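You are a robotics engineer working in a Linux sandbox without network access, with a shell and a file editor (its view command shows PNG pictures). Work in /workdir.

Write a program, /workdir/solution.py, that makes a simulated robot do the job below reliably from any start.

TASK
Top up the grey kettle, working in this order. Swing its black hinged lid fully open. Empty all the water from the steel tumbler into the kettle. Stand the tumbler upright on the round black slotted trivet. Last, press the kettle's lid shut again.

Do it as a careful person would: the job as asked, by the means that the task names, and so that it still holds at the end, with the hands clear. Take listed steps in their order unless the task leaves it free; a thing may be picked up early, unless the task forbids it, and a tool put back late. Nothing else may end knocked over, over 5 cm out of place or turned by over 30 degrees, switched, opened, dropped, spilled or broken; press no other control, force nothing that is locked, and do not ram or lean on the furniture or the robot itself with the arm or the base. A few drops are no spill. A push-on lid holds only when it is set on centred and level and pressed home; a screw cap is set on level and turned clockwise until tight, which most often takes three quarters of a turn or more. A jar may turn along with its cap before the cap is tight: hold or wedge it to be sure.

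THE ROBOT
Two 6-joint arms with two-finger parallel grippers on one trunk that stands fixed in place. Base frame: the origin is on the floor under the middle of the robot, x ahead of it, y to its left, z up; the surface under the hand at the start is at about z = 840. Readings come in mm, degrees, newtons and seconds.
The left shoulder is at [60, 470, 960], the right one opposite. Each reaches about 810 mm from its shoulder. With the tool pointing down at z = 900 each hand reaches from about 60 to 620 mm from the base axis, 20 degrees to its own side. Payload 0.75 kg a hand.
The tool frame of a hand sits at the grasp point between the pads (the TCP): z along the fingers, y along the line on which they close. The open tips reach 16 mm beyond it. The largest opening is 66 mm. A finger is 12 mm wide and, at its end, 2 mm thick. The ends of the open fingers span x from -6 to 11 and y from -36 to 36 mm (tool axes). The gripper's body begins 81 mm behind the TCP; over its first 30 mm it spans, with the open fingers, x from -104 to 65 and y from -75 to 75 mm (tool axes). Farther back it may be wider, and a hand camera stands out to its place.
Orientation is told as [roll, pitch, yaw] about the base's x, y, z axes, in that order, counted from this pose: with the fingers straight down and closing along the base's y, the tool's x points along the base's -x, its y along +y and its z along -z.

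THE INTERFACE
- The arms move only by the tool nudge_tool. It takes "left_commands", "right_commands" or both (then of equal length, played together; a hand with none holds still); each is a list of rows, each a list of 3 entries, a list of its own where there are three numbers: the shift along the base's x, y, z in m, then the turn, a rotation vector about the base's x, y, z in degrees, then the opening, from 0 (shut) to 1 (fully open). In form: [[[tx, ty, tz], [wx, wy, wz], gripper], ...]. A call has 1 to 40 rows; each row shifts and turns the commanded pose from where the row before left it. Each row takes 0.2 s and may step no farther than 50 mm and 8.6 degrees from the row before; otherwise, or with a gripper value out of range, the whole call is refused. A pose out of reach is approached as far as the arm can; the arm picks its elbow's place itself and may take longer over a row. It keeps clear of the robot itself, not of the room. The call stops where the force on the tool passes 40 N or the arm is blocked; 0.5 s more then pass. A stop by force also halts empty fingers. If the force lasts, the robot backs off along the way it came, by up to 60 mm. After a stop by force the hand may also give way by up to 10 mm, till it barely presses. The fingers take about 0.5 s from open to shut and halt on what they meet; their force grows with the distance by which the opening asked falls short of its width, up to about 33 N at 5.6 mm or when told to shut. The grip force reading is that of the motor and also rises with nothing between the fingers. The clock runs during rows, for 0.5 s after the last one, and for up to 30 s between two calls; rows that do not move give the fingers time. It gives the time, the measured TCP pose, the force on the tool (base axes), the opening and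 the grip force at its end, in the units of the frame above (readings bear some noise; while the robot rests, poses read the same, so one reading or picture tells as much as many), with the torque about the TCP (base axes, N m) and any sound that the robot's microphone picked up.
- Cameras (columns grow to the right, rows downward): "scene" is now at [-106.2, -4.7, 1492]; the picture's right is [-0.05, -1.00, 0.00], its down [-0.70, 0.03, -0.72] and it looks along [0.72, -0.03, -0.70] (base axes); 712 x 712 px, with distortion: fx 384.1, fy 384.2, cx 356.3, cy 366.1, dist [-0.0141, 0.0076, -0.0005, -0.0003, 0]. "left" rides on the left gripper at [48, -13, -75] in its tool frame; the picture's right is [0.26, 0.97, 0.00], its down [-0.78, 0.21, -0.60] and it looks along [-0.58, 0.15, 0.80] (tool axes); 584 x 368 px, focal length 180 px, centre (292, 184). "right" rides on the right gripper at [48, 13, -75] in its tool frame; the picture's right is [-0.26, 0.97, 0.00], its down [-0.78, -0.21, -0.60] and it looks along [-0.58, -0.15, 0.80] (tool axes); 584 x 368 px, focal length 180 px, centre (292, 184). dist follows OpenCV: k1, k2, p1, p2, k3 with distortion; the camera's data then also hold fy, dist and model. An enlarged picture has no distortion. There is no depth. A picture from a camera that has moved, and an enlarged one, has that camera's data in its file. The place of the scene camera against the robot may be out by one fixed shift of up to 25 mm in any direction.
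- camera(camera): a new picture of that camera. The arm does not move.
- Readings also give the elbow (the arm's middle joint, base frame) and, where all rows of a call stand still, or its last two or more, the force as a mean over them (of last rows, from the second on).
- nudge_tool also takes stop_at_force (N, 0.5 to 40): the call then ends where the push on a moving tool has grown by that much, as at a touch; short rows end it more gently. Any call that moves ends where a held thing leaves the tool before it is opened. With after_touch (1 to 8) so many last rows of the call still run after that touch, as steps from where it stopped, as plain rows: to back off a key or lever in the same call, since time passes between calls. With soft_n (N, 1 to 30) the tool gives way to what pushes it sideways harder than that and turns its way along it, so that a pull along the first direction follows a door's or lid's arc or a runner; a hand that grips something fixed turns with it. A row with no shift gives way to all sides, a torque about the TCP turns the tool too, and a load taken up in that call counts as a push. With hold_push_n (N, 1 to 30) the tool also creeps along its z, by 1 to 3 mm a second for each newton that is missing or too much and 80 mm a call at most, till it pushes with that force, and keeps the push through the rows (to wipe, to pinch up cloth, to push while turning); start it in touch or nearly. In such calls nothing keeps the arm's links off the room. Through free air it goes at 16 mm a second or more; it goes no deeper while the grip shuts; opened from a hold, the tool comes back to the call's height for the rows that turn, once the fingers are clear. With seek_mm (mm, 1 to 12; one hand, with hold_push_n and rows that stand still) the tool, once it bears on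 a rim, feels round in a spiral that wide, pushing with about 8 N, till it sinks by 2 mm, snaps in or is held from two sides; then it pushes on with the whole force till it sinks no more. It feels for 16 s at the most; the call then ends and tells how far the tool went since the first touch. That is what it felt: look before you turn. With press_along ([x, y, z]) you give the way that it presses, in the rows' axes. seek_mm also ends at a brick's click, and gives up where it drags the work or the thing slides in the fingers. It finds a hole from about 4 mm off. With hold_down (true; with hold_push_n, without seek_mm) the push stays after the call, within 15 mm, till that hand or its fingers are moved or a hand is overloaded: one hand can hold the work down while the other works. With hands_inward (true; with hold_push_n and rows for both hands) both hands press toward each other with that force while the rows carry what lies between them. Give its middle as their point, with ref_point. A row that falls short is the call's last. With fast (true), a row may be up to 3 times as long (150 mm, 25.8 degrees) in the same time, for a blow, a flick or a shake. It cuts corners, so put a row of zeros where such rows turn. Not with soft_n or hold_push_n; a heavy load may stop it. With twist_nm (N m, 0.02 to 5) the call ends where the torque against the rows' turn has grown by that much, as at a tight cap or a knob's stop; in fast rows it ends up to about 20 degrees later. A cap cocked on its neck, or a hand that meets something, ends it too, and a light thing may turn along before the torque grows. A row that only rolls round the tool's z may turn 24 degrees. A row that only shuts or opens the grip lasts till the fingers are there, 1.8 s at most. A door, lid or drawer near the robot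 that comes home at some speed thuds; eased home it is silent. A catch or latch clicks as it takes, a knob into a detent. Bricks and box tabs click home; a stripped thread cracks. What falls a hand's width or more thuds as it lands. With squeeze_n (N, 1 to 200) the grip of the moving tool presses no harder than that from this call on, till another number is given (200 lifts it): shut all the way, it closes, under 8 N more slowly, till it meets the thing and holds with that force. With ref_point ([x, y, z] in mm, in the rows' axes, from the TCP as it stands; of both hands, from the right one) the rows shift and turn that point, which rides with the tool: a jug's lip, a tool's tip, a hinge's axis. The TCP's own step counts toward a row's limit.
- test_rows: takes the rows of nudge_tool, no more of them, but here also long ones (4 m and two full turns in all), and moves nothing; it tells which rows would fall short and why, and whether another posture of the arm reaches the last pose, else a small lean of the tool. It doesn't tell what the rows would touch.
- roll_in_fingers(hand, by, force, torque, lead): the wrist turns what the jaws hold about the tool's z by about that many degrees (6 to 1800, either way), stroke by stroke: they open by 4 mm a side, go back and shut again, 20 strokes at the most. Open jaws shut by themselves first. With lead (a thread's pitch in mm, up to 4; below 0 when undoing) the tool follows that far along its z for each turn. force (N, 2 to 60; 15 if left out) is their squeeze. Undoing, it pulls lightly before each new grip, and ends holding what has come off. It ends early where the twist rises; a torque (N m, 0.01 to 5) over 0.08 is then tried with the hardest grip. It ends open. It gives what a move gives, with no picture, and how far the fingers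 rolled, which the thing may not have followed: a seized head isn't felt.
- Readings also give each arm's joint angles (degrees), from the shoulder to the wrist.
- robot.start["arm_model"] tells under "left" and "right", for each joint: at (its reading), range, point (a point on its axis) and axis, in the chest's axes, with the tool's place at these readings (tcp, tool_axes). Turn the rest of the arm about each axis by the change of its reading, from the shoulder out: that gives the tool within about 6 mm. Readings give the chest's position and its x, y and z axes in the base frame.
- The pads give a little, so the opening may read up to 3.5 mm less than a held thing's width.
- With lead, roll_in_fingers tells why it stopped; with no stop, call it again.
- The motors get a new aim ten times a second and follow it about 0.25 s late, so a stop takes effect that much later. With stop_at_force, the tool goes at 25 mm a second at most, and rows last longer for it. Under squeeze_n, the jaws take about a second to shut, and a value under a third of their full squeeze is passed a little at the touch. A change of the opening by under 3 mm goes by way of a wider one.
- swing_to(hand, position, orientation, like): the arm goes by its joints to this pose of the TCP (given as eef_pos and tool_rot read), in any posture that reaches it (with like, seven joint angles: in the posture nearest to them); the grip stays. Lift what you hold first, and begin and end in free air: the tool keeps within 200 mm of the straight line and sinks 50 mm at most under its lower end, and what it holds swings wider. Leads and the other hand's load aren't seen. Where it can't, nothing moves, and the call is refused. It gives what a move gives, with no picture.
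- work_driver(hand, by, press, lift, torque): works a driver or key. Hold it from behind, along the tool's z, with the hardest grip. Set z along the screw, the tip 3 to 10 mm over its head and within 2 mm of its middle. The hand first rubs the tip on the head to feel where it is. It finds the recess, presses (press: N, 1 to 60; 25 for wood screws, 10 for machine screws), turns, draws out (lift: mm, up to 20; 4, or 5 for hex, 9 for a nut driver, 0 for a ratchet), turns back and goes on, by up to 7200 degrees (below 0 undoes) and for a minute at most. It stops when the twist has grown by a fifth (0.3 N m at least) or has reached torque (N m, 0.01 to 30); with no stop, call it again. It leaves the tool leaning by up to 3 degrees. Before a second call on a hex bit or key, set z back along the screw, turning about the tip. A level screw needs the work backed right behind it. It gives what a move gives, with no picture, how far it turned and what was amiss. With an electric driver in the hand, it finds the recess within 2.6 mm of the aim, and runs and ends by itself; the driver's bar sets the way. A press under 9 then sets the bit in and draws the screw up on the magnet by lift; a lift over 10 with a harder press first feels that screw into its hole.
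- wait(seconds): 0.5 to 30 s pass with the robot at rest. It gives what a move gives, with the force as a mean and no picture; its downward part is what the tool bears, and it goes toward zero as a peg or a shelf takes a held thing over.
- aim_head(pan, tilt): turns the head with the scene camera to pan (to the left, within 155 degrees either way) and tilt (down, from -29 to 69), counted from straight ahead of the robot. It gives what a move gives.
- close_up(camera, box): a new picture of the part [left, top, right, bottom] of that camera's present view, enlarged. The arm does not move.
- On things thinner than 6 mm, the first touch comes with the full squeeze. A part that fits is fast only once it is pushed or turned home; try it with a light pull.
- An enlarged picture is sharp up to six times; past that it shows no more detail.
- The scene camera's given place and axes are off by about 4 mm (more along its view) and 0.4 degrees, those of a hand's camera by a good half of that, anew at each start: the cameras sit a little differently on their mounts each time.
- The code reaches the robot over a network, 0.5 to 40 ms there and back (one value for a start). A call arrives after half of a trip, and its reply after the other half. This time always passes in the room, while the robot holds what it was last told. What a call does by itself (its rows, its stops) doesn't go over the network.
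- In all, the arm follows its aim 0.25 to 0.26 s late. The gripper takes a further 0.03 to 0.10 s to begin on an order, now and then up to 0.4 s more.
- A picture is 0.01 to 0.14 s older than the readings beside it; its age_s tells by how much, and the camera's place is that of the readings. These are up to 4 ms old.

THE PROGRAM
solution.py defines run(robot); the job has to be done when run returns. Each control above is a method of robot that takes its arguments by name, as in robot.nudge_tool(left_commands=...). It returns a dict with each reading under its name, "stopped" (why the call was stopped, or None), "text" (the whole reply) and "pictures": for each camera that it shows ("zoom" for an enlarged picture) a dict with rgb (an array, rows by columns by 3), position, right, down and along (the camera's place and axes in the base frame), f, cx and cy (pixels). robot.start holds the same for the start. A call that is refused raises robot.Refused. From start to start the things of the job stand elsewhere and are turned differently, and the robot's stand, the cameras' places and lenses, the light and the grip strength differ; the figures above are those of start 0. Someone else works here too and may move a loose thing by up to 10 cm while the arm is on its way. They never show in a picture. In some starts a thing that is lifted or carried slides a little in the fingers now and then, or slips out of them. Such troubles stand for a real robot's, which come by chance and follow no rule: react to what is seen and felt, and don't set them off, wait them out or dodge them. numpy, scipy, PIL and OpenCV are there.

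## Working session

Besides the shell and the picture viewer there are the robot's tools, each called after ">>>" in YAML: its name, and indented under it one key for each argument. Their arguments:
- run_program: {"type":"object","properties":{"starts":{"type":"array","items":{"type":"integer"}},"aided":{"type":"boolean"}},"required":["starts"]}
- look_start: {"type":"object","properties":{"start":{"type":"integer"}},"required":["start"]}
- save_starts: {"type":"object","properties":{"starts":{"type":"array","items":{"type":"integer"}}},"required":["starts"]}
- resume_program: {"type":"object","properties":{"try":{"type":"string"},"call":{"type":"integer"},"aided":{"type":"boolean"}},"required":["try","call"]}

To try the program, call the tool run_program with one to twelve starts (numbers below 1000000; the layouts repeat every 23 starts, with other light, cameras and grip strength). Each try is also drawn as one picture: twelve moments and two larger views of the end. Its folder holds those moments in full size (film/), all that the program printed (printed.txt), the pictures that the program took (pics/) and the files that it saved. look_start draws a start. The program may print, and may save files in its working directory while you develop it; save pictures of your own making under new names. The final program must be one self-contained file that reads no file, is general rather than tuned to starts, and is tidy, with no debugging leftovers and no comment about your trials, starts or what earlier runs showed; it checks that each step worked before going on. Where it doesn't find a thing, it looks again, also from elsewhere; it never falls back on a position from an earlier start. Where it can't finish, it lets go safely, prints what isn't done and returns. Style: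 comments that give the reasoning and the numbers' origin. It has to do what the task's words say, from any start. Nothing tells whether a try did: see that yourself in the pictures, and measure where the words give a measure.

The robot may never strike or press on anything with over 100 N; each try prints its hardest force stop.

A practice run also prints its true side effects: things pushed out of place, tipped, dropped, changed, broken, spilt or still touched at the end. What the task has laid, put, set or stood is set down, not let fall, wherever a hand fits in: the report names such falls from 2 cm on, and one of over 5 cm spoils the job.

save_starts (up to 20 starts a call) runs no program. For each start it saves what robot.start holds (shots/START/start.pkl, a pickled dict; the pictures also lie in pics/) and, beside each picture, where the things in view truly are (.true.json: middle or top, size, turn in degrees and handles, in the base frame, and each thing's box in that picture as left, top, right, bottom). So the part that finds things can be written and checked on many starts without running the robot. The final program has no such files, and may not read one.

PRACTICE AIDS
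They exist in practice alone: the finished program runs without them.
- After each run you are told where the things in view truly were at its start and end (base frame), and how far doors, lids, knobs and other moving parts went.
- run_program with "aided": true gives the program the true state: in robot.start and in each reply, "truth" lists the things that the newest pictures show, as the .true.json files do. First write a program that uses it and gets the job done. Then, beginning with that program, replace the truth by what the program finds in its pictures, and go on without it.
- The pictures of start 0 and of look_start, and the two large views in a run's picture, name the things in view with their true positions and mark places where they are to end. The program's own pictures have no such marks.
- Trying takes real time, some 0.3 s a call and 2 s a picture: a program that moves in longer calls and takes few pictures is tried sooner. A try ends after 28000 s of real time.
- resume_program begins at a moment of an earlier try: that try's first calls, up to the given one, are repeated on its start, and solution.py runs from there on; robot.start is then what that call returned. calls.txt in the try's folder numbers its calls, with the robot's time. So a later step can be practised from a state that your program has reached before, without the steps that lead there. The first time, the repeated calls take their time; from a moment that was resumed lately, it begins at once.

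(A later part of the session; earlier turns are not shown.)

```bash
cd /workdir && cat src/30_calibration.py src/40_shapes.py
```

```text
# ------------------------------------------------------------------ calibration

CELL = 2.0                                  # about the size of the counter's finest speckles
GRID = vec(*np.meshgrid(np.arange(140, 860, CELL), np.arange(-700, 700, CELL), indexing="ij"),
           COUNTER)
# What the open fingers hide in the left hand's picture; the right one is its mirror image.
FINGER_OUTLINES = [[[0, 118], [242, 120], [240, 160], [150, 320], [100, 368], [0, 368]],
                   [[338, 152], [365, 150], [540, 218], [584, 258], [584, 368], [383, 368]]]


def speckles(brightness, valid):
    """The counter's pattern at sizes from 2 to 10 mm, free of light and shade."""
    weight = valid.astype(np.float32)

    def smooth(cells):
        return (cv2.GaussianBlur(brightness * weight, (0, 0), cells)
                / (cv2.GaussianBlur(weight, (0, 0), cells) + 1e-6))

    return np.clip(smooth(1) - smooth(5), -0.15, 0.15) * weight


def peak_offset(before, peak, after):
    """Where the parabola through three neighbouring values has its top."""
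    return 0.5 * (before - after) / min(before - 2 * peak + after, -1e-9)


class Calibration:
    """Finds the errors of both arms and all three cameras from the speckled counter.

    The scene camera's pictures make a map of the bare counter. Patches of it are found again
    in the hand cameras' pictures, taken in various postures, and one least-squares fit then
    brings all the sightings into agreement, which leaves errors of about a millimetre.
    """

    # The size to be expected of each error, from the robot's description: the scene camera's
    # place and axes; for each arm its joint zeros, lean and place, and the camera's seat.
    SPREAD = np.r_[[10] * 3, [0.5] * 3,
                   np.tile(np.r_[1.5, 0.6, 0.6, 4, 2, 3, 0.4, 0.4, [4] * 3, [2] * 3, [0.25] * 3], 2)]

    def __init__(self, arms):
        self.arms = arms
        self.errors = np.zeros(len(self.SPREAD))
        self.sightings = []

    def make_map(self, views, hulls):
        """Map the counter from scene pictures, leaving out the things with these hulls."""
        self.scene = views[0]
        seen = [view.shows(GRID) for view in views]
        count = np.sum(seen, 0)
        brightness = (sum(view.sample(view.brightness(0.8), GRID) * shown
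                          for view, shown in zip(views, seen)) / np.maximum(count, 1))
        brightness = brightness.astype(np.float32)
        # The counter is dark, with weak edges. Anything else lies off its plane.
        smooth = cv2.GaussianBlur(brightness, (0, 0), 1.5)
        usual = np.median(brightness[(count > 0) & (abs(GRID[..., 0] - 420) < 180)])
        other = (smooth > usual + 0.75) | (np.hypot(*np.gradient(smooth)) > 0.1) | (count == 0)
        other = cv2.morphologyEx(other.astype(np.uint8), cv2.MORPH_CLOSE, np.ones((9, 9), np.uint8))
        _, labels, stats, _ = cv2.connectedComponentsWithStats(other)
        other = ((labels > 0) & (stats[labels, cv2.CC_STAT_AREA] > 60)).astype(np.uint8)
        for hull in hulls:
            shadow = self.scene.on_level(self.scene.pixel(hull), COUNTER)
            cells = ((shadow - GRID[0, 0])[:, 1::-1] / CELL).astype(np.int32)
            cv2.fillConvexPoly(other, cv2.convexHull(cells), 1)
        bare = 1 - cv2.dilate(other, np.ones((5, 5), np.uint8))
        # The cupboards below the counter's front edge show as strips nearer than x = 260.
        _, labels, stats, middles = cv2.connectedComponentsWithStats(bare)
        keep = (stats[:, cv2.CC_STAT_AREA] > 1500) & (GRID[0, 0, 0] + CELL * middles[:, 1] > 260)
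        self.bare = keep[labels] & (labels > 0)
        self.map = speckles(brightness, self.bare)

    def patches(self, view, free, half, search):
        """Map points and the pixels at which the view shows them, by patch correlation."""
        ray = GRID - view.position
        footprint = view.depth(GRID) * norm(ray) / abs(ray[..., 2]) / view.focal
        valid = view.shows(GRID) & (view.sample(free, GRID) > 0.99) & (footprint < 9)
        pattern = speckles(view.sample(view.brightness(0.4), GRID), valid)
        usable = cv2.erode((valid & self.bare).astype(np.uint8),
                           np.ones((2 * half - 6,) * 2, np.uint8))
        reach = half + search
        points, pixels = [], []
        for i, j in np.argwhere(usable[reach:-reach:9, reach:-reach:9]) * 9 + reach:
            score = cv2.matchTemplate(self.map[i - reach:i + reach + 1, j - reach:j + reach + 1],
                                      pattern[i - half:i + half + 1, j - half:j + half + 1],
                                      cv2.TM_CCOEFF_NORMED)
            a, b = np.unravel_index(score.argmax(), score.shape)
            if score[a, b] > 0.5 and 0 < a < 2 * search and 0 < b < 2 * search:
                shift = [a + peak_offset(*score[a - 1:a + 2, b]) - search,
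                         b + peak_offset(*score[a, b - 1:b + 2]) - search, 0]
                points.append(GRID[i, j] + CELL * np.array(shift))
                pixels.append(view.pixel(GRID[i, j]))
        return np.array(points), np.array(pixels)

    def sight(self, arm):
        """Take a picture with the open hand and keep its matches. Gives whether it served."""
        told = View.of(arm.robot.camera(camera=arm.side)["pictures"][arm.side])
        free = np.ones(told.rgb.shape[:2], np.float32)
        cv2.fillPoly(free, [np.array(outline) for outline in FINGER_OUTLINES], 0)
        free = free if arm.side == "left" else free[:, ::-1].copy()
        view, error = arm.true_view(told, arm.reading), np.zeros(6)
        # First a wide search (6 degrees at 500 mm), then narrow ones from the pose so found.
        for half, search, tolerance in ((16, 30, 3.0), (12, 5, 1.2), (12, 3, 0.8)):
            points, pixels = self.patches(view.moved(error), free, half, search)
            if len(points) < 15:
                return False

            def misfit(e):
                return np.r_[(view.moved(e).pixel(points) - pixels).ravel(), e[:3] / 30, e[3:] / 10]

            for scale in (1.5 * tolerance, 0.5 * tolerance):
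                error = least_squares(misfit, error, loss="cauchy", f_scale=scale).x
        good = np.flatnonzero(norm(view.moved(error).pixel(points) - pixels) < 0.8)
        if len(good) < max(25, 0.6 * len(points)):
            return False
        good = good[np.linspace(0, len(good) - 1, min(len(good), 30)).astype(int)]
        self.sightings.append((arm, arm.reading, told, self.scene.pixel(points[good]), pixels[good]))
        return True

    def use(self, errors):
        self.errors = errors
        for arm, part in zip(self.arms, np.split(errors[6:], 2)):
            arm.set_errors(part)

    def misfits(self, errors):
        """For each sighting, how many pixels its matches are off with these errors."""
        self.use(errors)
        scene = self.scene.moved(errors[:6])
        return [(arm.true_view(told, reading).pixel(scene.on_level(mapped, COUNTER)) - pixels).ravel()
                for arm, reading, told, mapped, pixels in self.sightings]

    def solve(self):
        """Fit all errors to the sightings, dropping those that have matched a wrong place."""
        def weighed(errors):
            # Matches are good to 0.3 pixels. Worse ones count by their size, not its square.
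            off = np.concatenate(self.misfits(errors)) / 0.3
            return np.r_[off / (1 + off ** 2 / 4) ** 0.25, errors / self.SPREAD]

        while self.sightings:
            fit = least_squares(weighed, self.errors, x_scale=self.SPREAD, ftol=1e-5)
            off = [np.median(abs(part)) for part in self.misfits(fit.x)]
            if max(off) < 1.2:
                return
            del self.sightings[np.argmax(off)]

    def count(self, arm):
        return sum(sighting[0] is arm for sighting in self.sightings)


# ------------------------------------------------------------------ shapes
# All sizes are measured in enlarged pictures from the calibrated cameras. A thing gives its
# distance from points, for planning, and its outline, for finding it in a picture. An outline
# is a list of curves with a point every 5 mm or so, NaN where hidden. A thing made from arrays
# stands for many guesses, and its curves then have one more axis in front.

def box_points(x, y, z, step):
    """Points on the faces of a box with these ranges."""
    axes = [np.linspace(low, high, int((high - low) / step) + 2) for low, high in (x, y, z)]
    points = vec(*np.meshgrid(*axes)).reshape(-1, 3)
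    return points[((points == points.min(0)) | (points == points.max(0))).any(1)]


# In tool axes: rail, wrist, the housing on top and its post, and the hand camera underneath.
HAND_PARTS = [box_points((-22, 22), (-75, 75), (-110, -81), 23),
              box_points((-26, 26), (-28, 28), (-215, -120), 30),
              box_points((-104, -56), (-22, 22), (-137, -88), 25),
              box_points((-55, -25), (-10, 10), (-125, -105), 31),
              box_points((30, 65), (-24, 24), (-95, -74), 25)]
# Cross sections of a finger: z, its span in x, and its inner and outer face beyond the opening.
FINGER = np.array([[17, -2, 8, 0, 2], [8, -5, 9, 0, 5], [0, -7, 10, 1, 8], [-10, -11, 12, 1, 12],
                   [-20, -14, 13, 2, 16], [-32, -19, 15, 2, 21], [-45, -24, 22, 3, 27],
                   [-58, -28, 28, 4, 29], [-72, -20, 20, 4, 29]], float)


def fingers(opening):
    return [np.array([[x, side * (opening / 2 + y), z] for z, low, high, inner, outer in FINGER
                      for x in (low, (low + high) / 2, high) for y in (inner, outer)])
            for side in (-1, 1)]


def hand_points(opening):
    return np.vstack(fingers(opening) + HAND_PARTS)


def to_rod(points, start, end, radius):
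    start, run = np.asarray(start, float), np.subtract(end, start)
    share = np.clip((points - start) @ run / (run @ run), 0, 1)
    return norm(points - start - share[..., None] * run) - radius


def to_prism(*beyond):
    """The distance to a solid, from how far a point is beyond each of its crossing bounds."""
    beyond = np.stack(np.broadcast_arrays(*beyond), -1)
    return norm(np.maximum(beyond, 0)) + np.minimum(beyond.max(-1), 0)


def cone_sides(eye, low, high, count):
    """The two sides of a cone about the z axis between two (height, radius), as seen from the
    eye, and the angles between which it faces the eye."""
    (z0, r0), (z1, r1) = low, high
    half = acos((r0 + (r1 - r0) / (z1 - z0) * (eye[..., 2] - z0)) / norm(eye[..., :2]))
    facing = atan2(eye[..., 1], eye[..., 0]) + np.array([-half, half])
    z, radius = np.linspace(low, high, count).T
    return [vec(radius * cos(angle), radius * sin(angle), z) for angle in facing[..., None]], facing


def shown(where, curve):
    return np.where(np.asarray(where)[..., None], curve, np.nan)


class Thing:
    # The share of its outline that must lie on edges: a true place gives 0.45 to 0.75, and a
    # wrong one up to 0.25.
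    GOOD = 0.35

    def shifted(self, x, y, z=0.0):
        other = copy.copy(self)
        other.place = self.place + vec(x, y, z)
        return other


class Kettle(Thing):
    """Its own axes start on the counter under the middle of its body, with x to the spout."""

    RIM, RIM_RADIUS, FOOT_RADIUS = 198.0, 60.0, 80.0
    HINGE = np.array([-61.5, 0, 199])
    KNOB, KNOB_RADIUS = np.array([13.0, 0, 224]), 12.0
    LID_RADIUS, LID_FRONT = 59.0, 42.0
    LID_UNDER, LID_EDGE, LID_TOP = 192.0, 199.5, 209.0
    OPEN = 82.0                             # the hinge's stop
    HANDLE = np.array([[-58.0, 0, 178], [-104, 0, 180], [-123, 0, 160], [-126, 0, 59],
                       [-107, 0, 42], [-75, 0, 37]])

    def __init__(self, x, y, heading=0.0, lid=0.0):
        self.place, self.heading, self.lid = vec(x, y, COUNTER), heading, lid
        self.axes = rot_z(heading)

    def world(self, points):
        return self.place + np.asarray(points, float) @ self.axes.T

    def on_lid(self, points, lid):
        """Where points of the shut lid (kettle's axes) are when it is open by that angle."""
        return self.world(self.HINGE + apply(rot_y(-np.asarray(lid, float)), points - self.HINGE))

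    def lid_axes(self, lid):
        return self.axes @ rot_y(-np.asarray(lid, float))

    def hull(self):
        return self.world(np.vstack([arc(88, 0, 24), arc(66, 215, 24), [[86, 0, 200]],
                                     self.HANDLE + [-16, 14, 12], self.HANDLE + [-16, -14, 12]]))

    def window(self):
        """The middle and the reach of a close look at it."""
        return self.place + 140 * UP, 200

    def radius(self, height):
        return np.interp(height, [0, self.RIM], [self.FOOT_RADIUS, self.RIM_RADIUS])

    def to_body(self, points):
        p = (points - self.place) @ self.axes
        parts = [to_prism(norm(p[..., :2]) - self.radius(p[..., 2]), p[..., 2] - self.RIM),
                 to_rod(p, (50, 0, 186), (69, 0, 186), 11),         # spout
                 to_rod(p, (-38, 65, 22), (-56, 97, 22), 20)]       # switch
        parts += [to_rod(p, a, b, 12) for a, b in zip(self.HANDLE, self.HANDLE[1:])]
        return np.min(parts, 0)

    def to_lid(self, points, lid, knob=True):
        p = (points - self.world(self.HINGE)) @ self.lid_axes(lid) + self.HINGE
        radius = norm(p[..., :2])
        dome = self.LID_TOP - 6 * np.minimum(radius / self.LID_RADIUS, 1) ** 2
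        distance = to_prism(np.maximum(radius - self.LID_RADIUS, p[..., 0] - self.LID_FRONT),
                            np.maximum(p[..., 2] - dome, self.LID_UNDER - p[..., 2]))
        if knob:
            distance = np.minimum(distance, to_rod(p, self.KNOB - 12 * UP, self.KNOB - 3 * UP,
                                                   self.KNOB_RADIUS + 1))
        return distance

    def distance(self, points):
        # The exact shape is slow to ask, and is only needed close by.
        distance = to_rod(points, self.world((-20, 0, 60)), self.world((-20, 0, 200)), 135)
        near = points[distance < 40]
        distance[distance < 40] = np.minimum(self.to_body(near), self.to_lid(near, self.lid))
        return distance

    def outline(self, eye, rough=False):
        """A rough outline is only what looks much the same at any heading."""
        eye = apply(inv(self.axes), eye - self.place)
        sides, facing = cone_sides(eye, (27, 78.5), (187, 60.9), 28)
        spout = np.exp(-(np.linspace(-180, 180, 73) / 16) ** 2)
        curves = sides + [arc(78.4, 15.2, 40, *facing),             # the black foot's upper edge
                          arc(79.8, 2.4, 24, facing[0] + 35, facing[1] - 35),
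                          arc(58.5 + 17.2 * spout, self.RIM - 2.8 * spout, 73, -180, 180)]
        if not rough:
            curves += self.handle_outline(eye) + self.lid_outline(eye)
        return [placed(curve, self.place, self.axes) for curve in curves]

    def handle_outline(self, eye):
        line = finer(self.HANDLE, 6)
        ray = eye[..., None, :] - line
        across = np.cross(np.gradient(line, axis=0), ray)
        # It is hidden where the ray to the eye leads through the body.
        share = np.clip(-(line * ray)[..., :2].sum(-1) / norm(ray[..., :2]) ** 2, 0, 1)
        nearest = line + share[..., None] * ray
        seen = norm(nearest[..., :2]) > self.radius(nearest[..., 2]) - 3
        seen |= nearest[..., 2] > self.RIM + 35
        return [shown(seen, line + side * across / norm(across)[..., None]) for side in (-11, 11)]

    def lid_outline(self, eye):
        def edge(radius, front, z):
            corner = acos(front / radius)
            return [arc(radius, z, 46, corner, 360 - corner),
                    vec(front, np.linspace(-0.9, 0.9, 15) * radius * sin(corner), z)]

        middle = self.LID_EDGE * UP
        toward = apply(rot_y(self.lid), eye - self.HINGE) + self.HINGE - middle
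        toward = (toward / norm(toward)[..., None])[..., None, :]
        rise = toward[..., 2]
        round_edge, front_edge = edge(self.LID_RADIUS, self.LID_FRONT, self.LID_EDGE)
        # The round edge of a shut lid lies on the rim, and would match with the lid open too.
        curves = [shown(np.asarray(self.lid)[..., None] > 20, round_edge), front_edge,
                  shown(rise > -0.3, self.KNOB + arc(11.3, 0, 21))]
        # Seen from the side, the near half of its skirt shows, and the skyline of its dome.
        curves += [shown((rise < 0) | ((rise < 0.4) & ((curve * toward)[..., :2].sum(-1) > 0)), curve)
                   for curve in edge(52.8, 37.6, self.LID_UNDER)]
        dome = np.array([self.LID_RADIUS, self.LID_RADIUS, self.LID_TOP - self.LID_EDGE])
        turn = rot_z(atan2(toward[..., 1], toward[..., 0]))
        turn = turn @ rot_y(-atan2(rise / dome[2], norm(toward[..., :2]) / dome[0]) - 90)
        skyline = middle + dome * apply(turn, arc(1, 0, 25, -80, 80))
        curves.append(shown((abs(rise - 0.1) < 0.2) & (skyline[..., 0] < self.LID_FRONT), skyline))
        return [self.HINGE + (curve - self.HINGE) @ rot_y(self.lid) for curve in curves]


class Tumbler(Thing):
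    HEIGHT, RIM_RADIUS = 95.0, 38.0
    PROFILE = np.array([[1, 26.2], [83, 33.4], [HEIGHT, RIM_RADIUS]])   # height and radius

    def __init__(self, x, y, z=COUNTER, axes=np.eye(3)):
        self.place, self.axes = vec(x, y, z), axes

    @classmethod
    def radius(cls, height):
        return np.interp(height, *cls.PROFILE.T)

    @classmethod
    def points(cls):
        return np.vstack([arc(cls.radius(z), z, 17)[1:] for z in (0, 25, 50, 75, cls.HEIGHT)])

    def hull(self):
        return placed(self.points() * [1.2, 1.2, 1], self.place, self.axes)

    def window(self):
        return self.place + 50 * self.axes[:, 2], 130

    def distance(self, points):
        p = points - self.place
        return to_prism(norm(p[..., :2]) - self.radius(p[..., 2]), p[..., 2] - self.HEIGHT)

    def outline(self, eye, rough=False):
        eye = apply(inv(self.axes), eye - self.place)
        sides, facing = cone_sides(eye, *self.PROFILE[:2], 18)
        # The far half of an end shows only from beyond that end.
        whole = [facing[0], facing[0] + 360]
        curves = sides + [
            arc(self.RIM_RADIUS, self.HEIGHT, 48, *np.where(eye[..., 2] > self.HEIGHT, whole, facing)),
            arc(25.8, 1, 20, *np.where(eye[..., 2] < 0, whole, facing))]
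        return [placed(curve, self.place, self.axes) for curve in curves]


class Trivet(Thing):
    HEIGHT, RADIUS = 18.0, 90.0
    GOOD = 0.46                             # its slats give a ring beside the true one up to 0.45

    def __init__(self, x, y):
        self.place = vec(x, y, COUNTER)

    def hull(self):
        return self.place + np.vstack([arc(self.RADIUS + 10, z, 24) for z in (0, self.HEIGHT)])

    def window(self):
        return self.place, 140

    def slats(self):
        return self.place + np.array([arc(radius, self.HEIGHT, 40) for radius in range(20, 75, 5)])

    def level(self, x, y):
        """The height of what a tumbler stands on at this place."""
        return COUNTER + self.HEIGHT * (np.hypot(x - self.place[0], y - self.place[1]) < self.RADIUS)

    def distance(self, points):
        p = points - self.place
        return to_prism(norm(p[..., :2]) - self.RADIUS, p[..., 2] - self.HEIGHT)

    def outline(self, eye, rough=False):
        """The outer and the inner edge of its ring."""
        return [self.place[..., None, :] + arc(radius, z, 73) for radius, z in ((89.2, 17), (82, 18))]
```

```bash
cd /workdir && ls dev && cat dev/mk.sh && cat src/10_geometry.py src/20_arm.py
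```

```text
a.png
a0.png
a1.png
base.py
bund.py
bund2.py
c1.py
c2.py
c3.py
c4.py
c5.py
c6.py
c7.py
c8.py
c9.py
data.py
devkit.py
e1.py
e10.py
e2.py
e3.py
e4.py
e5.py
e6.py
e7.py
e8.py
e9.py
f1.py
f2.py
f3.py
f4.py
g1.py
g2.py
g3.py
g4.py
g5.py
g6.py
g7.py
g8.py
geo.py
layouts.py
m0.png
m1.png
mk.sh
mont.py
o1.txt
o2.txt
o3.txt
off.py
p1.py
p2.py
p3.py
p4.py
p5.py
p6.py
p7.py
post.py
postures.npy
reg.py
reg2.py
show.sh
stub.py
t1.py
t2.py
t3.py
t4.py
t5.py
t6.py
v1.py
#!/bin/bash
cd /workdir; cat src/[1-58]*.py dev/devkit.py dev/stub.py > solution.py; python3 -m py_compile solution.py
import copy
import functools
import itertools

import cv2
import numpy as np
from scipy.optimize import least_squares
from scipy.spatial.transform import Rotation

# Lengths are in mm and angles in degrees, in the robot's base frame unless said otherwise.
COUNTER = 840.0
UP = np.array([0.0, 0.0, 1.0])
SIDES = ("left", "right")


class Trouble(Exception):
    """A step that cannot be finished."""


class Setback(Trouble):
    """A step that went wrong, but may be tried again after a new look."""


# ------------------------------------------------------------------ geometry

def sin(angle):
    return np.sin(np.radians(angle))


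def cos(angle):
    return np.cos(np.radians(angle))


def atan2(y, x):
    return np.degrees(np.arctan2(y, x))


def acos(value):
    return np.degrees(np.arccos(np.clip(value, -1, 1)))


def wrap(angle):
    return (angle + 180) % 360 - 180


def norm(vectors):
    return np.linalg.norm(vectors, axis=-1)


def vec(x, y, z):
    return np.stack(np.broadcast_arrays(x, y, z), -1).astype(float)


def rot_y(angle):
    c, s = cos(angle), sin(angle)
    return np.stack([vec(c, 0, s), vec(0 * c, 1, 0), vec(-s, 0, c)], -2)


def rot_z(angle):
    c, s = cos(angle), sin(angle)
    return np.stack([vec(c, -s, 0), vec(s, c, 0), vec(0 * c, 0, 1)], -2)


def rot(vector):
    return Rotation.from_rotvec(vector, degrees=True).as_matrix()


def rotvec(matrix):
    return Rotation.from_matrix(matrix).as_rotvec(degrees=True)


def inv(matrix):
    return np.swapaxes(matrix, -1, -2)


def apply(matrix, vectors):
    return (matrix @ np.asarray(vectors, float)[..., None])[..., 0]


def placed(points, origins, axes):
    """Points of a body at each of these poses."""
    return origins[..., None, :] + points @ inv(axes)


def arc(radius, z, count, start=0, end=360):
    """Points on a circle about the z axis."""
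    angle = np.linspace(start, end, count, axis=-1)
    return vec(radius * cos(angle), radius * sin(angle), z)


def finer(table, parts):
    """A table of waypoints with each step cut into so many parts."""
    table = np.asarray(table, float)
    share = (np.arange(parts) / parts).reshape((-1,) + (1,) * table.ndim)
    steps = np.swapaxes(table[:-1] + share * (table[1:] - table[:-1]), 0, 1)
    return np.concatenate([steps.reshape((-1,) + table.shape[1:]), table[-1:]])


def choices(*options):
    """All combinations of the options, one flat array for each."""
    return [grid.ravel().astype(float) for grid in np.meshgrid(*options, indexing="ij")]


class View:
    """A picture with its camera. Pixel (0, 0) is the top left corner of the first pixel."""

    def __init__(self, rgb, position, axes, focal, centre):
        self.rgb, self.position, self.axes = rgb, position, axes
        self.focal, self.centre = focal, centre

    @classmethod
    def of(cls, picture):
        axes = np.array([picture["right"], picture["down"], picture["along"]], float).T
        return cls(np.asarray(picture["rgb"]), np.array(picture["position"], float), axes,
                   picture["f"], np.array([picture["cx"], picture["cy"]], float))

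    def moved(self, error):
        """The same picture from a camera shifted by error[:3] and turned by error[3:]."""
        return View(self.rgb, self.position + error[:3], rot(error[3:]) @ self.axes,
                    self.focal, self.centre)

    def depth(self, points):
        return (points - self.position) @ self.axes[:, 2]

    def pixel(self, points):
        local = (points - self.position) @ self.axes
        return self.centre + self.focal * local[..., :2] / np.maximum(local[..., 2:], 1.0)

    def on_level(self, pixels, z):
        """Where the rays through these pixels meet the level plane at height z."""
        flat = (pixels - self.centre) / self.focal
        ray = vec(flat[..., 0], flat[..., 1], 1) @ self.axes.T
        return self.position + ray * ((z - self.position[2]) / ray[..., 2])[..., None]

    def shows(self, points, margin=1):
        size = np.array(self.rgb.shape[1::-1])
        pixels = self.pixel(points)
        return (self.depth(points) > 10) & ((pixels > margin) & (pixels < size - margin)).all(-1)

    def sample(self, image, points):
        """The values of an image of this view at a 2-d array of points."""
        pixels = (self.pixel(points) - 0.5).astype(np.float32)
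        return cv2.remap(image, pixels[..., 0], pixels[..., 1], cv2.INTER_LINEAR,
                         borderMode=cv2.BORDER_REPLICATE)

    def brightness(self, blur):
        """Log brightness, so that a step means the same contrast in any light."""
        grey = self.rgb.astype(np.float32).mean(2)
        return np.log(cv2.GaussianBlur(grey, (0, 0), blur) + 12)


# ------------------------------------------------------------------ the arms

# Link sizes and joint ranges as robot.start["arm_model"] gives them. The joints are waist,
# shoulder, elbow, forearm roll, wrist pitch and hand roll; at zero all links point up.
UPPER_ARM = np.array([59.6, 0.0, 300.0])
FOREARM, HAND = 300.0, 199.7
FOOT = np.array([0.0, 0.0, -127.0])         # the arm's mounting plate, from the shoulder
# The ranges keep 5 degrees off the stops. The elbow stays bent by 35 degrees, because on a
# straighter arm the joints' friction alone reads as a force near the 40 N that ends a move.
JOINT_LOW = np.array([-170.0, -99, 35, -165, -100, -168])
JOINT_HIGH = np.array([170.0, 65, 170, 165, 121, 168])
OPENING = 66.0
TOOL_DOWN = np.diag([-1.0, 1, -1])          # the tool's axes where its orientation reads zero


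def arm_links(q):
    """Elbow, wrist, TCP (all from the shoulder) and tool axes at these joint angles."""
    waist = rot_z(q[..., 0])
    elbow = apply(waist @ rot_y(q[..., 1]), UPPER_ARM)
    forearm = waist @ rot_y(q[..., 1] + q[..., 2])
    wrist = elbow + FOREARM * forearm[..., 2]
    tool = forearm @ rot_z(q[..., 3]) @ rot_y(q[..., 4]) @ rot_z(q[..., 5])
    return elbow, wrist, wrist + HAND * tool[..., 2], tool


def arm_joints(tcp, tool, roll):
    """The elbow-up joint angles for a pose, with the forearm rolled least from `roll`.

    At a straight wrist the forearm's roll is undetermined. Within about 2 degrees of that it
    is left as it was, which costs less than a degree of the tool's direction.
    """
    wrist = tcp - HAND * tool[..., 2]
    upper, reach = norm(UPPER_ARM), norm(wrist)
    kink = atan2(UPPER_ARM[0], UPPER_ARM[2])
    waist = atan2(wrist[..., 1], wrist[..., 0])
    shoulder = (atan2(norm(wrist[..., :2]), wrist[..., 2]) - kink
                - acos((reach ** 2 + upper ** 2 - FOREARM ** 2) / (2 * reach * upper)))
    elbow = acos((reach ** 2 - upper ** 2 - FOREARM ** 2) / (2 * upper * FOREARM)) + kink
    m = inv(rot_z(waist) @ rot_y(shoulder + elbow)) @ tool
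    bend = (1 - m[..., 2, 2] ** 2) ** 2
    change = wrap(2 * (atan2(m[..., 1, 2], m[..., 0, 2]) - roll)) / 2
    roll = roll + change * bend / (bend + sin(2) ** 4)
    m = rot_z(-roll) @ m
    pitch = atan2(m[..., 0, 2], m[..., 2, 2])
    m = rot_y(-pitch) @ m
    return np.stack([waist, shoulder, elbow, roll, pitch, atan2(m[..., 1, 0], m[..., 0, 0])], -1)


def in_range(q):
    return ((q > JOINT_LOW) & (q < JOINT_HIGH)).all(-1)


class Arm:
    """One arm: where its hand truly is, and moves that make up for friction and sag.

    The readings are off by a fixed error in each joint's zero, a lean of the mounting plate
    and the seat of the hand camera. These are unknown at first and are set by Calibration.
    """

    def __init__(self, robot, side):
        self.robot, self.side = robot, side
        self.sign = 1 if side == "right" else -1
        self.mirror = np.array([self.sign, 1, 1, self.sign, 1, self.sign])
        self.shoulder = np.array([60.0, -470.0 * self.sign, 960.0])
        self.zeros, self.lean, self.base = np.zeros(6), np.eye(3), self.shoulder
        self.seat = np.zeros(6)
        self.grip = 1.0
        self.hold, self.load = None, 0.0    # how the tumbler sits in the fingers, and its kg
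        self.way = np.zeros(6)              # the way that each joint last moved
        self.take(robot.start)
        self.home = self.aim = self.q
        self.command = self.q + self.lead(self.q, self.way)
        self.bias = np.zeros(6)             # what the commands need beyond their lead

    def set_errors(self, errors):
        self.zeros, self.seat = errors[:6], errors[11:]
        self.lean = rot([errors[6], errors[7], 0])
        self.base = self.shoulder + FOOT - self.lean @ FOOT + errors[8:11]

    def take(self, reply):
        """Note the readings of a reply."""
        self.q = np.delete(np.array(reply[self.side + "_joint angles"], float), 2) * self.mirror
        turn = Rotation.from_euler("xyz", reply[self.side + "_tool_rot"], degrees=True)
        self.reading = (self.q, np.array(reply[self.side + "_eef_pos"], float),
                        turn.as_matrix() @ TOOL_DOWN)
        self.opening = reply[self.side + "_opening"]
        self.force = np.array(reply[self.side + "_force"], float)
        self.reply = reply

    def grips_tumbler(self):
        """Shut on the tumbler, the fingers read 50 to 64 mm, by how high they hold it."""
        return 44 < self.opening < 65

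    def like_left(self, posture):
        """This arm's mirror image of a posture of the left arm."""
        return posture * np.where([1, 0, 0, 1, 0, 1], -self.sign, 1)

    # -- true poses

    def links(self, q):
        """True elbow, wrist, TCP and tool axes at these joint readings."""
        *points, tool = arm_links(q + self.zeros)
        return [self.base + apply(self.lean, point) for point in points] + [self.lean @ tool]

    def pose(self, reading=None):
        """The true TCP and tool axes. The pose reading is finer than the joint readings."""
        q, tcp, tool = reading or self.reading
        _, _, told_tcp, told_tool = arm_links(q)
        _, _, true_tcp, true_tool = self.links(q)
        turn = true_tool @ told_tool.T
        return true_tcp + turn @ (tcp - self.shoulder - told_tcp), turn @ tool

    def true_view(self, view, reading):
        """A picture of the hand camera with the camera where it truly was."""
        _, told_tcp, told_tool = reading
        tcp, tool = self.pose(reading)
        position = tcp + tool @ (told_tool.T @ (view.position - told_tcp) + self.seat[:3])
        axes = tool @ rot(self.seat[3:]) @ told_tool.T @ view.axes
        return View(view.rgb, position, axes, view.focal, view.centre)

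    def axes(self, point, pitch, slant=0.0, roll=0.0):
        """Tool axes that point from the shoulder toward the point, pitched down, slanted to
        the left and rolled. With no slant the forearm needn't roll, so the wrist can pass
        through its straight, singular posture."""
        local = apply(self.lean.T, point - self.base)
        heading = atan2(local[..., 1], local[..., 0]) + slant
        return self.lean @ rot_z(heading) @ rot_y(pitch + 90.0) @ rot_z(roll)

    def joints(self, tcp, tool, near=None):
        """Joint readings for a true pose, with the forearm rolled little or as in near."""
        roll = 0.0 if near is None else near[..., 3] + self.zeros[3]
        return arm_joints(apply(self.lean.T, tcp - self.base), self.lean.T @ tool, roll) - self.zeros

    def joint_path(self, tcps, tools, near=None):
        """Joint readings along poses (first axis), each wrist posture near the one before."""
        path = []
        for tcp, tool in zip(tcps, tools):
            near = self.joints(tcp, tool, near)
            path.append(near)

    # -- moving

    def lead(self, q, way):
        """How far the command must be ahead of each joint to move it that way.

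        Stepping the joints to and fro shows it: going up, the shoulder trails by 0.3 degrees
        for each N m that it bears and the elbow by 0.15; going down they trail by 0.35 and
        0.1 degrees, and the other joints trail by about 0.1 either way. Besides, the shoulder
        hangs 0.5 degrees below its command and the elbow 0.15.
        """
        elbow, wrist, tcp, _ = [norm(point[:2]) / 1000 for point in arm_links(q)]
        at_elbow = 9.81 * (1.25 * (wrist - elbow) + 0.4 * (tcp - wrist) + self.load * (tcp - elbow))
        at_shoulder = at_elbow + 9.81 * (2.1 + self.load) * elbow * np.sign(q[1] + 11.2)
        forward = np.array([0.1, 0.35, 0.1, 0.1, 0.1, 0.1])
        backward = -np.array([0.1, 0.3 * max(at_shoulder, 1), 0.15 * at_elbow, 0.1, 0.1, 0.1])
        return (forward + backward) / 2 + way * (forward - backward) / 2 - [0, 0.5, 0.15, 0, 0, 0]

    def learn(self):
        """Take the error at rest in free air for a fault of the lead, and aim anew from here.

        The limits are the largest such faults. They keep a blocked hand from pushing ever harder.
        """
        limit = np.array([0.5, 0.8, 0.8, 2, 2, 2])
        self.bias = np.clip(self.command - self.q - self.lead(self.q, self.way), -limit, limit)
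        self.aim = self.q

    def finish(self, reply):
        """Note how a move ended, and raise a Setback if it did not get there."""
        self.take(reply)
        stray = norm(arm_links(self.q)[2] - arm_links(self.aim)[2])
        if reply["stopped"] or stray > 40 or abs(self.q - self.aim).max() > 40:
            self.aim, self.command, self.bias = self.q, self.q + self.lead(self.q, 0), np.zeros(6)
            raise Setback(f"the {self.side} arm did not get there ({reply['stopped']})")

    def swing(self, path):
        """Go straight in the joints through these postures. Rows are no good for changing the
        posture, since they can stall at a straight wrist. Short legs keep swing_to on the line."""
        for goal in path:
            legs = int(np.ceil(abs((goal - self.q) / [45, 45, 45, 90, 70, 180]).max() - 0.01))
            for q in np.linspace(self.q, goal, legs + 1)[1:]:
                self.way = np.where(abs(q - self.q) > 0.5, np.sign(q - self.q), self.way)
                command = q + self.lead(q, self.way)
                _, _, tcp, tool = arm_links(command)
                turn = Rotation.from_matrix(tool @ TOOL_DOWN).as_euler("xyz", degrees=True)
                try:
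                    reply = self.robot.swing_to(
                        hand=self.side, position=(self.shoulder + tcp).tolist(),
                        orientation=turn.tolist(), like=np.insert(command * self.mirror, 2, 0).tolist())
                except self.robot.Refused:
                    # swing_to wants more room than there is right beside a thing.
                    self.follow([q], (20, 6))
                    continue
                self.aim, self.command, self.bias = q, command, np.zeros(6)
                self.finish(reply)

    def send(self, steps, rest=1, relaxed=False, **options):
        """One call from the last aim through these joint readings."""
        commands, last = [self.command], self.aim
        for q in steps:
            moves = abs(q - last) > 0.06    # less than that is the readings' rounding
            self.way = np.where(moves, np.sign(q - last), self.way) * (not relaxed)
            last = np.where(moves, q, last)
            commands.append(q + self.lead(q, self.way) + self.bias)
        self.aim, self.command = steps[-1], commands[-1]
        _, _, tcps, tools = arm_links(np.array(commands))
        rows = []
        for shift, turn in zip(np.diff(tcps, axis=0), rotvec(tools[1:] @ inv(tools[:-1]))):
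            parts = int(max(norm(shift) / 48, norm(turn) / 8.4)) + 1
            rows += [[(shift / parts / 1000).tolist(), (turn / parts).tolist(), self.grip]] * parts
        rows += [[[0, 0, 0], [0, 0, 0], self.grip]] * rest
        self.finish(self.robot.nudge_tool(**{self.side + "_commands": rows}, **options))

    def follow(self, path, pace, touching=False):
        """Go along a joint path at pace = (mm, degrees) a row, easing in and out."""
        if not touching:
            self.learn()
        path = np.vstack([self.aim, path])
        _, _, tcps, tools = arm_links(path)
        length = np.maximum(norm(np.diff(tcps, axis=0)) / pace[0],
                            norm(rotvec(tools[1:] @ inv(tools[:-1]))) / pace[1])
        length = np.maximum(length, abs(np.diff(path, axis=0)).max(1) / 10)
        along = np.r_[0, np.cumsum(length + 1e-6)]
        # A call has 40 rows at most and ends at rest, so each part is eased by itself.
        ends = np.linspace(0, along[-1], int(along[-1] / 34) + 2)
        for start, end in zip(ends, ends[1:]):
            count = int(np.ceil(end - start + min(2, end - start)))
            speed = np.minimum(np.minimum(np.arange(count), np.arange(count)[::-1]) + 1, 3)
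            marks = start + (end - start) * np.cumsum(speed) / speed.sum()
            self.send(np.array([np.interp(marks, along, q) for q in path.T]).T)

    def move(self, poses, pace, touching=False):
        """Go through true poses = (TCPs, tool axes)."""
        self.follow(self.joint_path(*poses, near=self.q), pace, touching)

    def settle(self, tcp, tool, within=1.2, tries=5):
        """Work off what is left of the error at a true pose."""
        for _ in range(tries):
            now_tcp, now_tool = self.pose()
            # A degree counts as 1.5 mm. The damping keeps a straight wrist from rolling.
            error = np.r_[tcp - now_tcp, 1.5 * rotvec(tool @ now_tool.T)]
            if norm(error[:3]) < within and norm(error[3:]) < 1.2 * within:
                break
            _, _, tcps, tools = self.links(self.q + np.vstack([np.zeros(6), np.eye(6)]))
            jacobian = np.vstack([(tcps[1:] - tcps[0]).T, 1.5 * rotvec(tools[1:] @ tools[0].T).T])
            step = np.linalg.solve(jacobian.T @ jacobian + 0.05 * np.eye(6), jacobian.T @ error)
            self.learn()
            self.send([self.q + 0.85 * step])

    def set_grip(self, opening, **options):
        self.grip = float(np.clip(opening / OPENING, 0, 1))
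        self.send([self.aim], rest=6, **options)

    def relax(self):
        """Stop pushing: aim at where the arm is, midway within the play of its friction."""
        self.send([self.q], relaxed=True)
```

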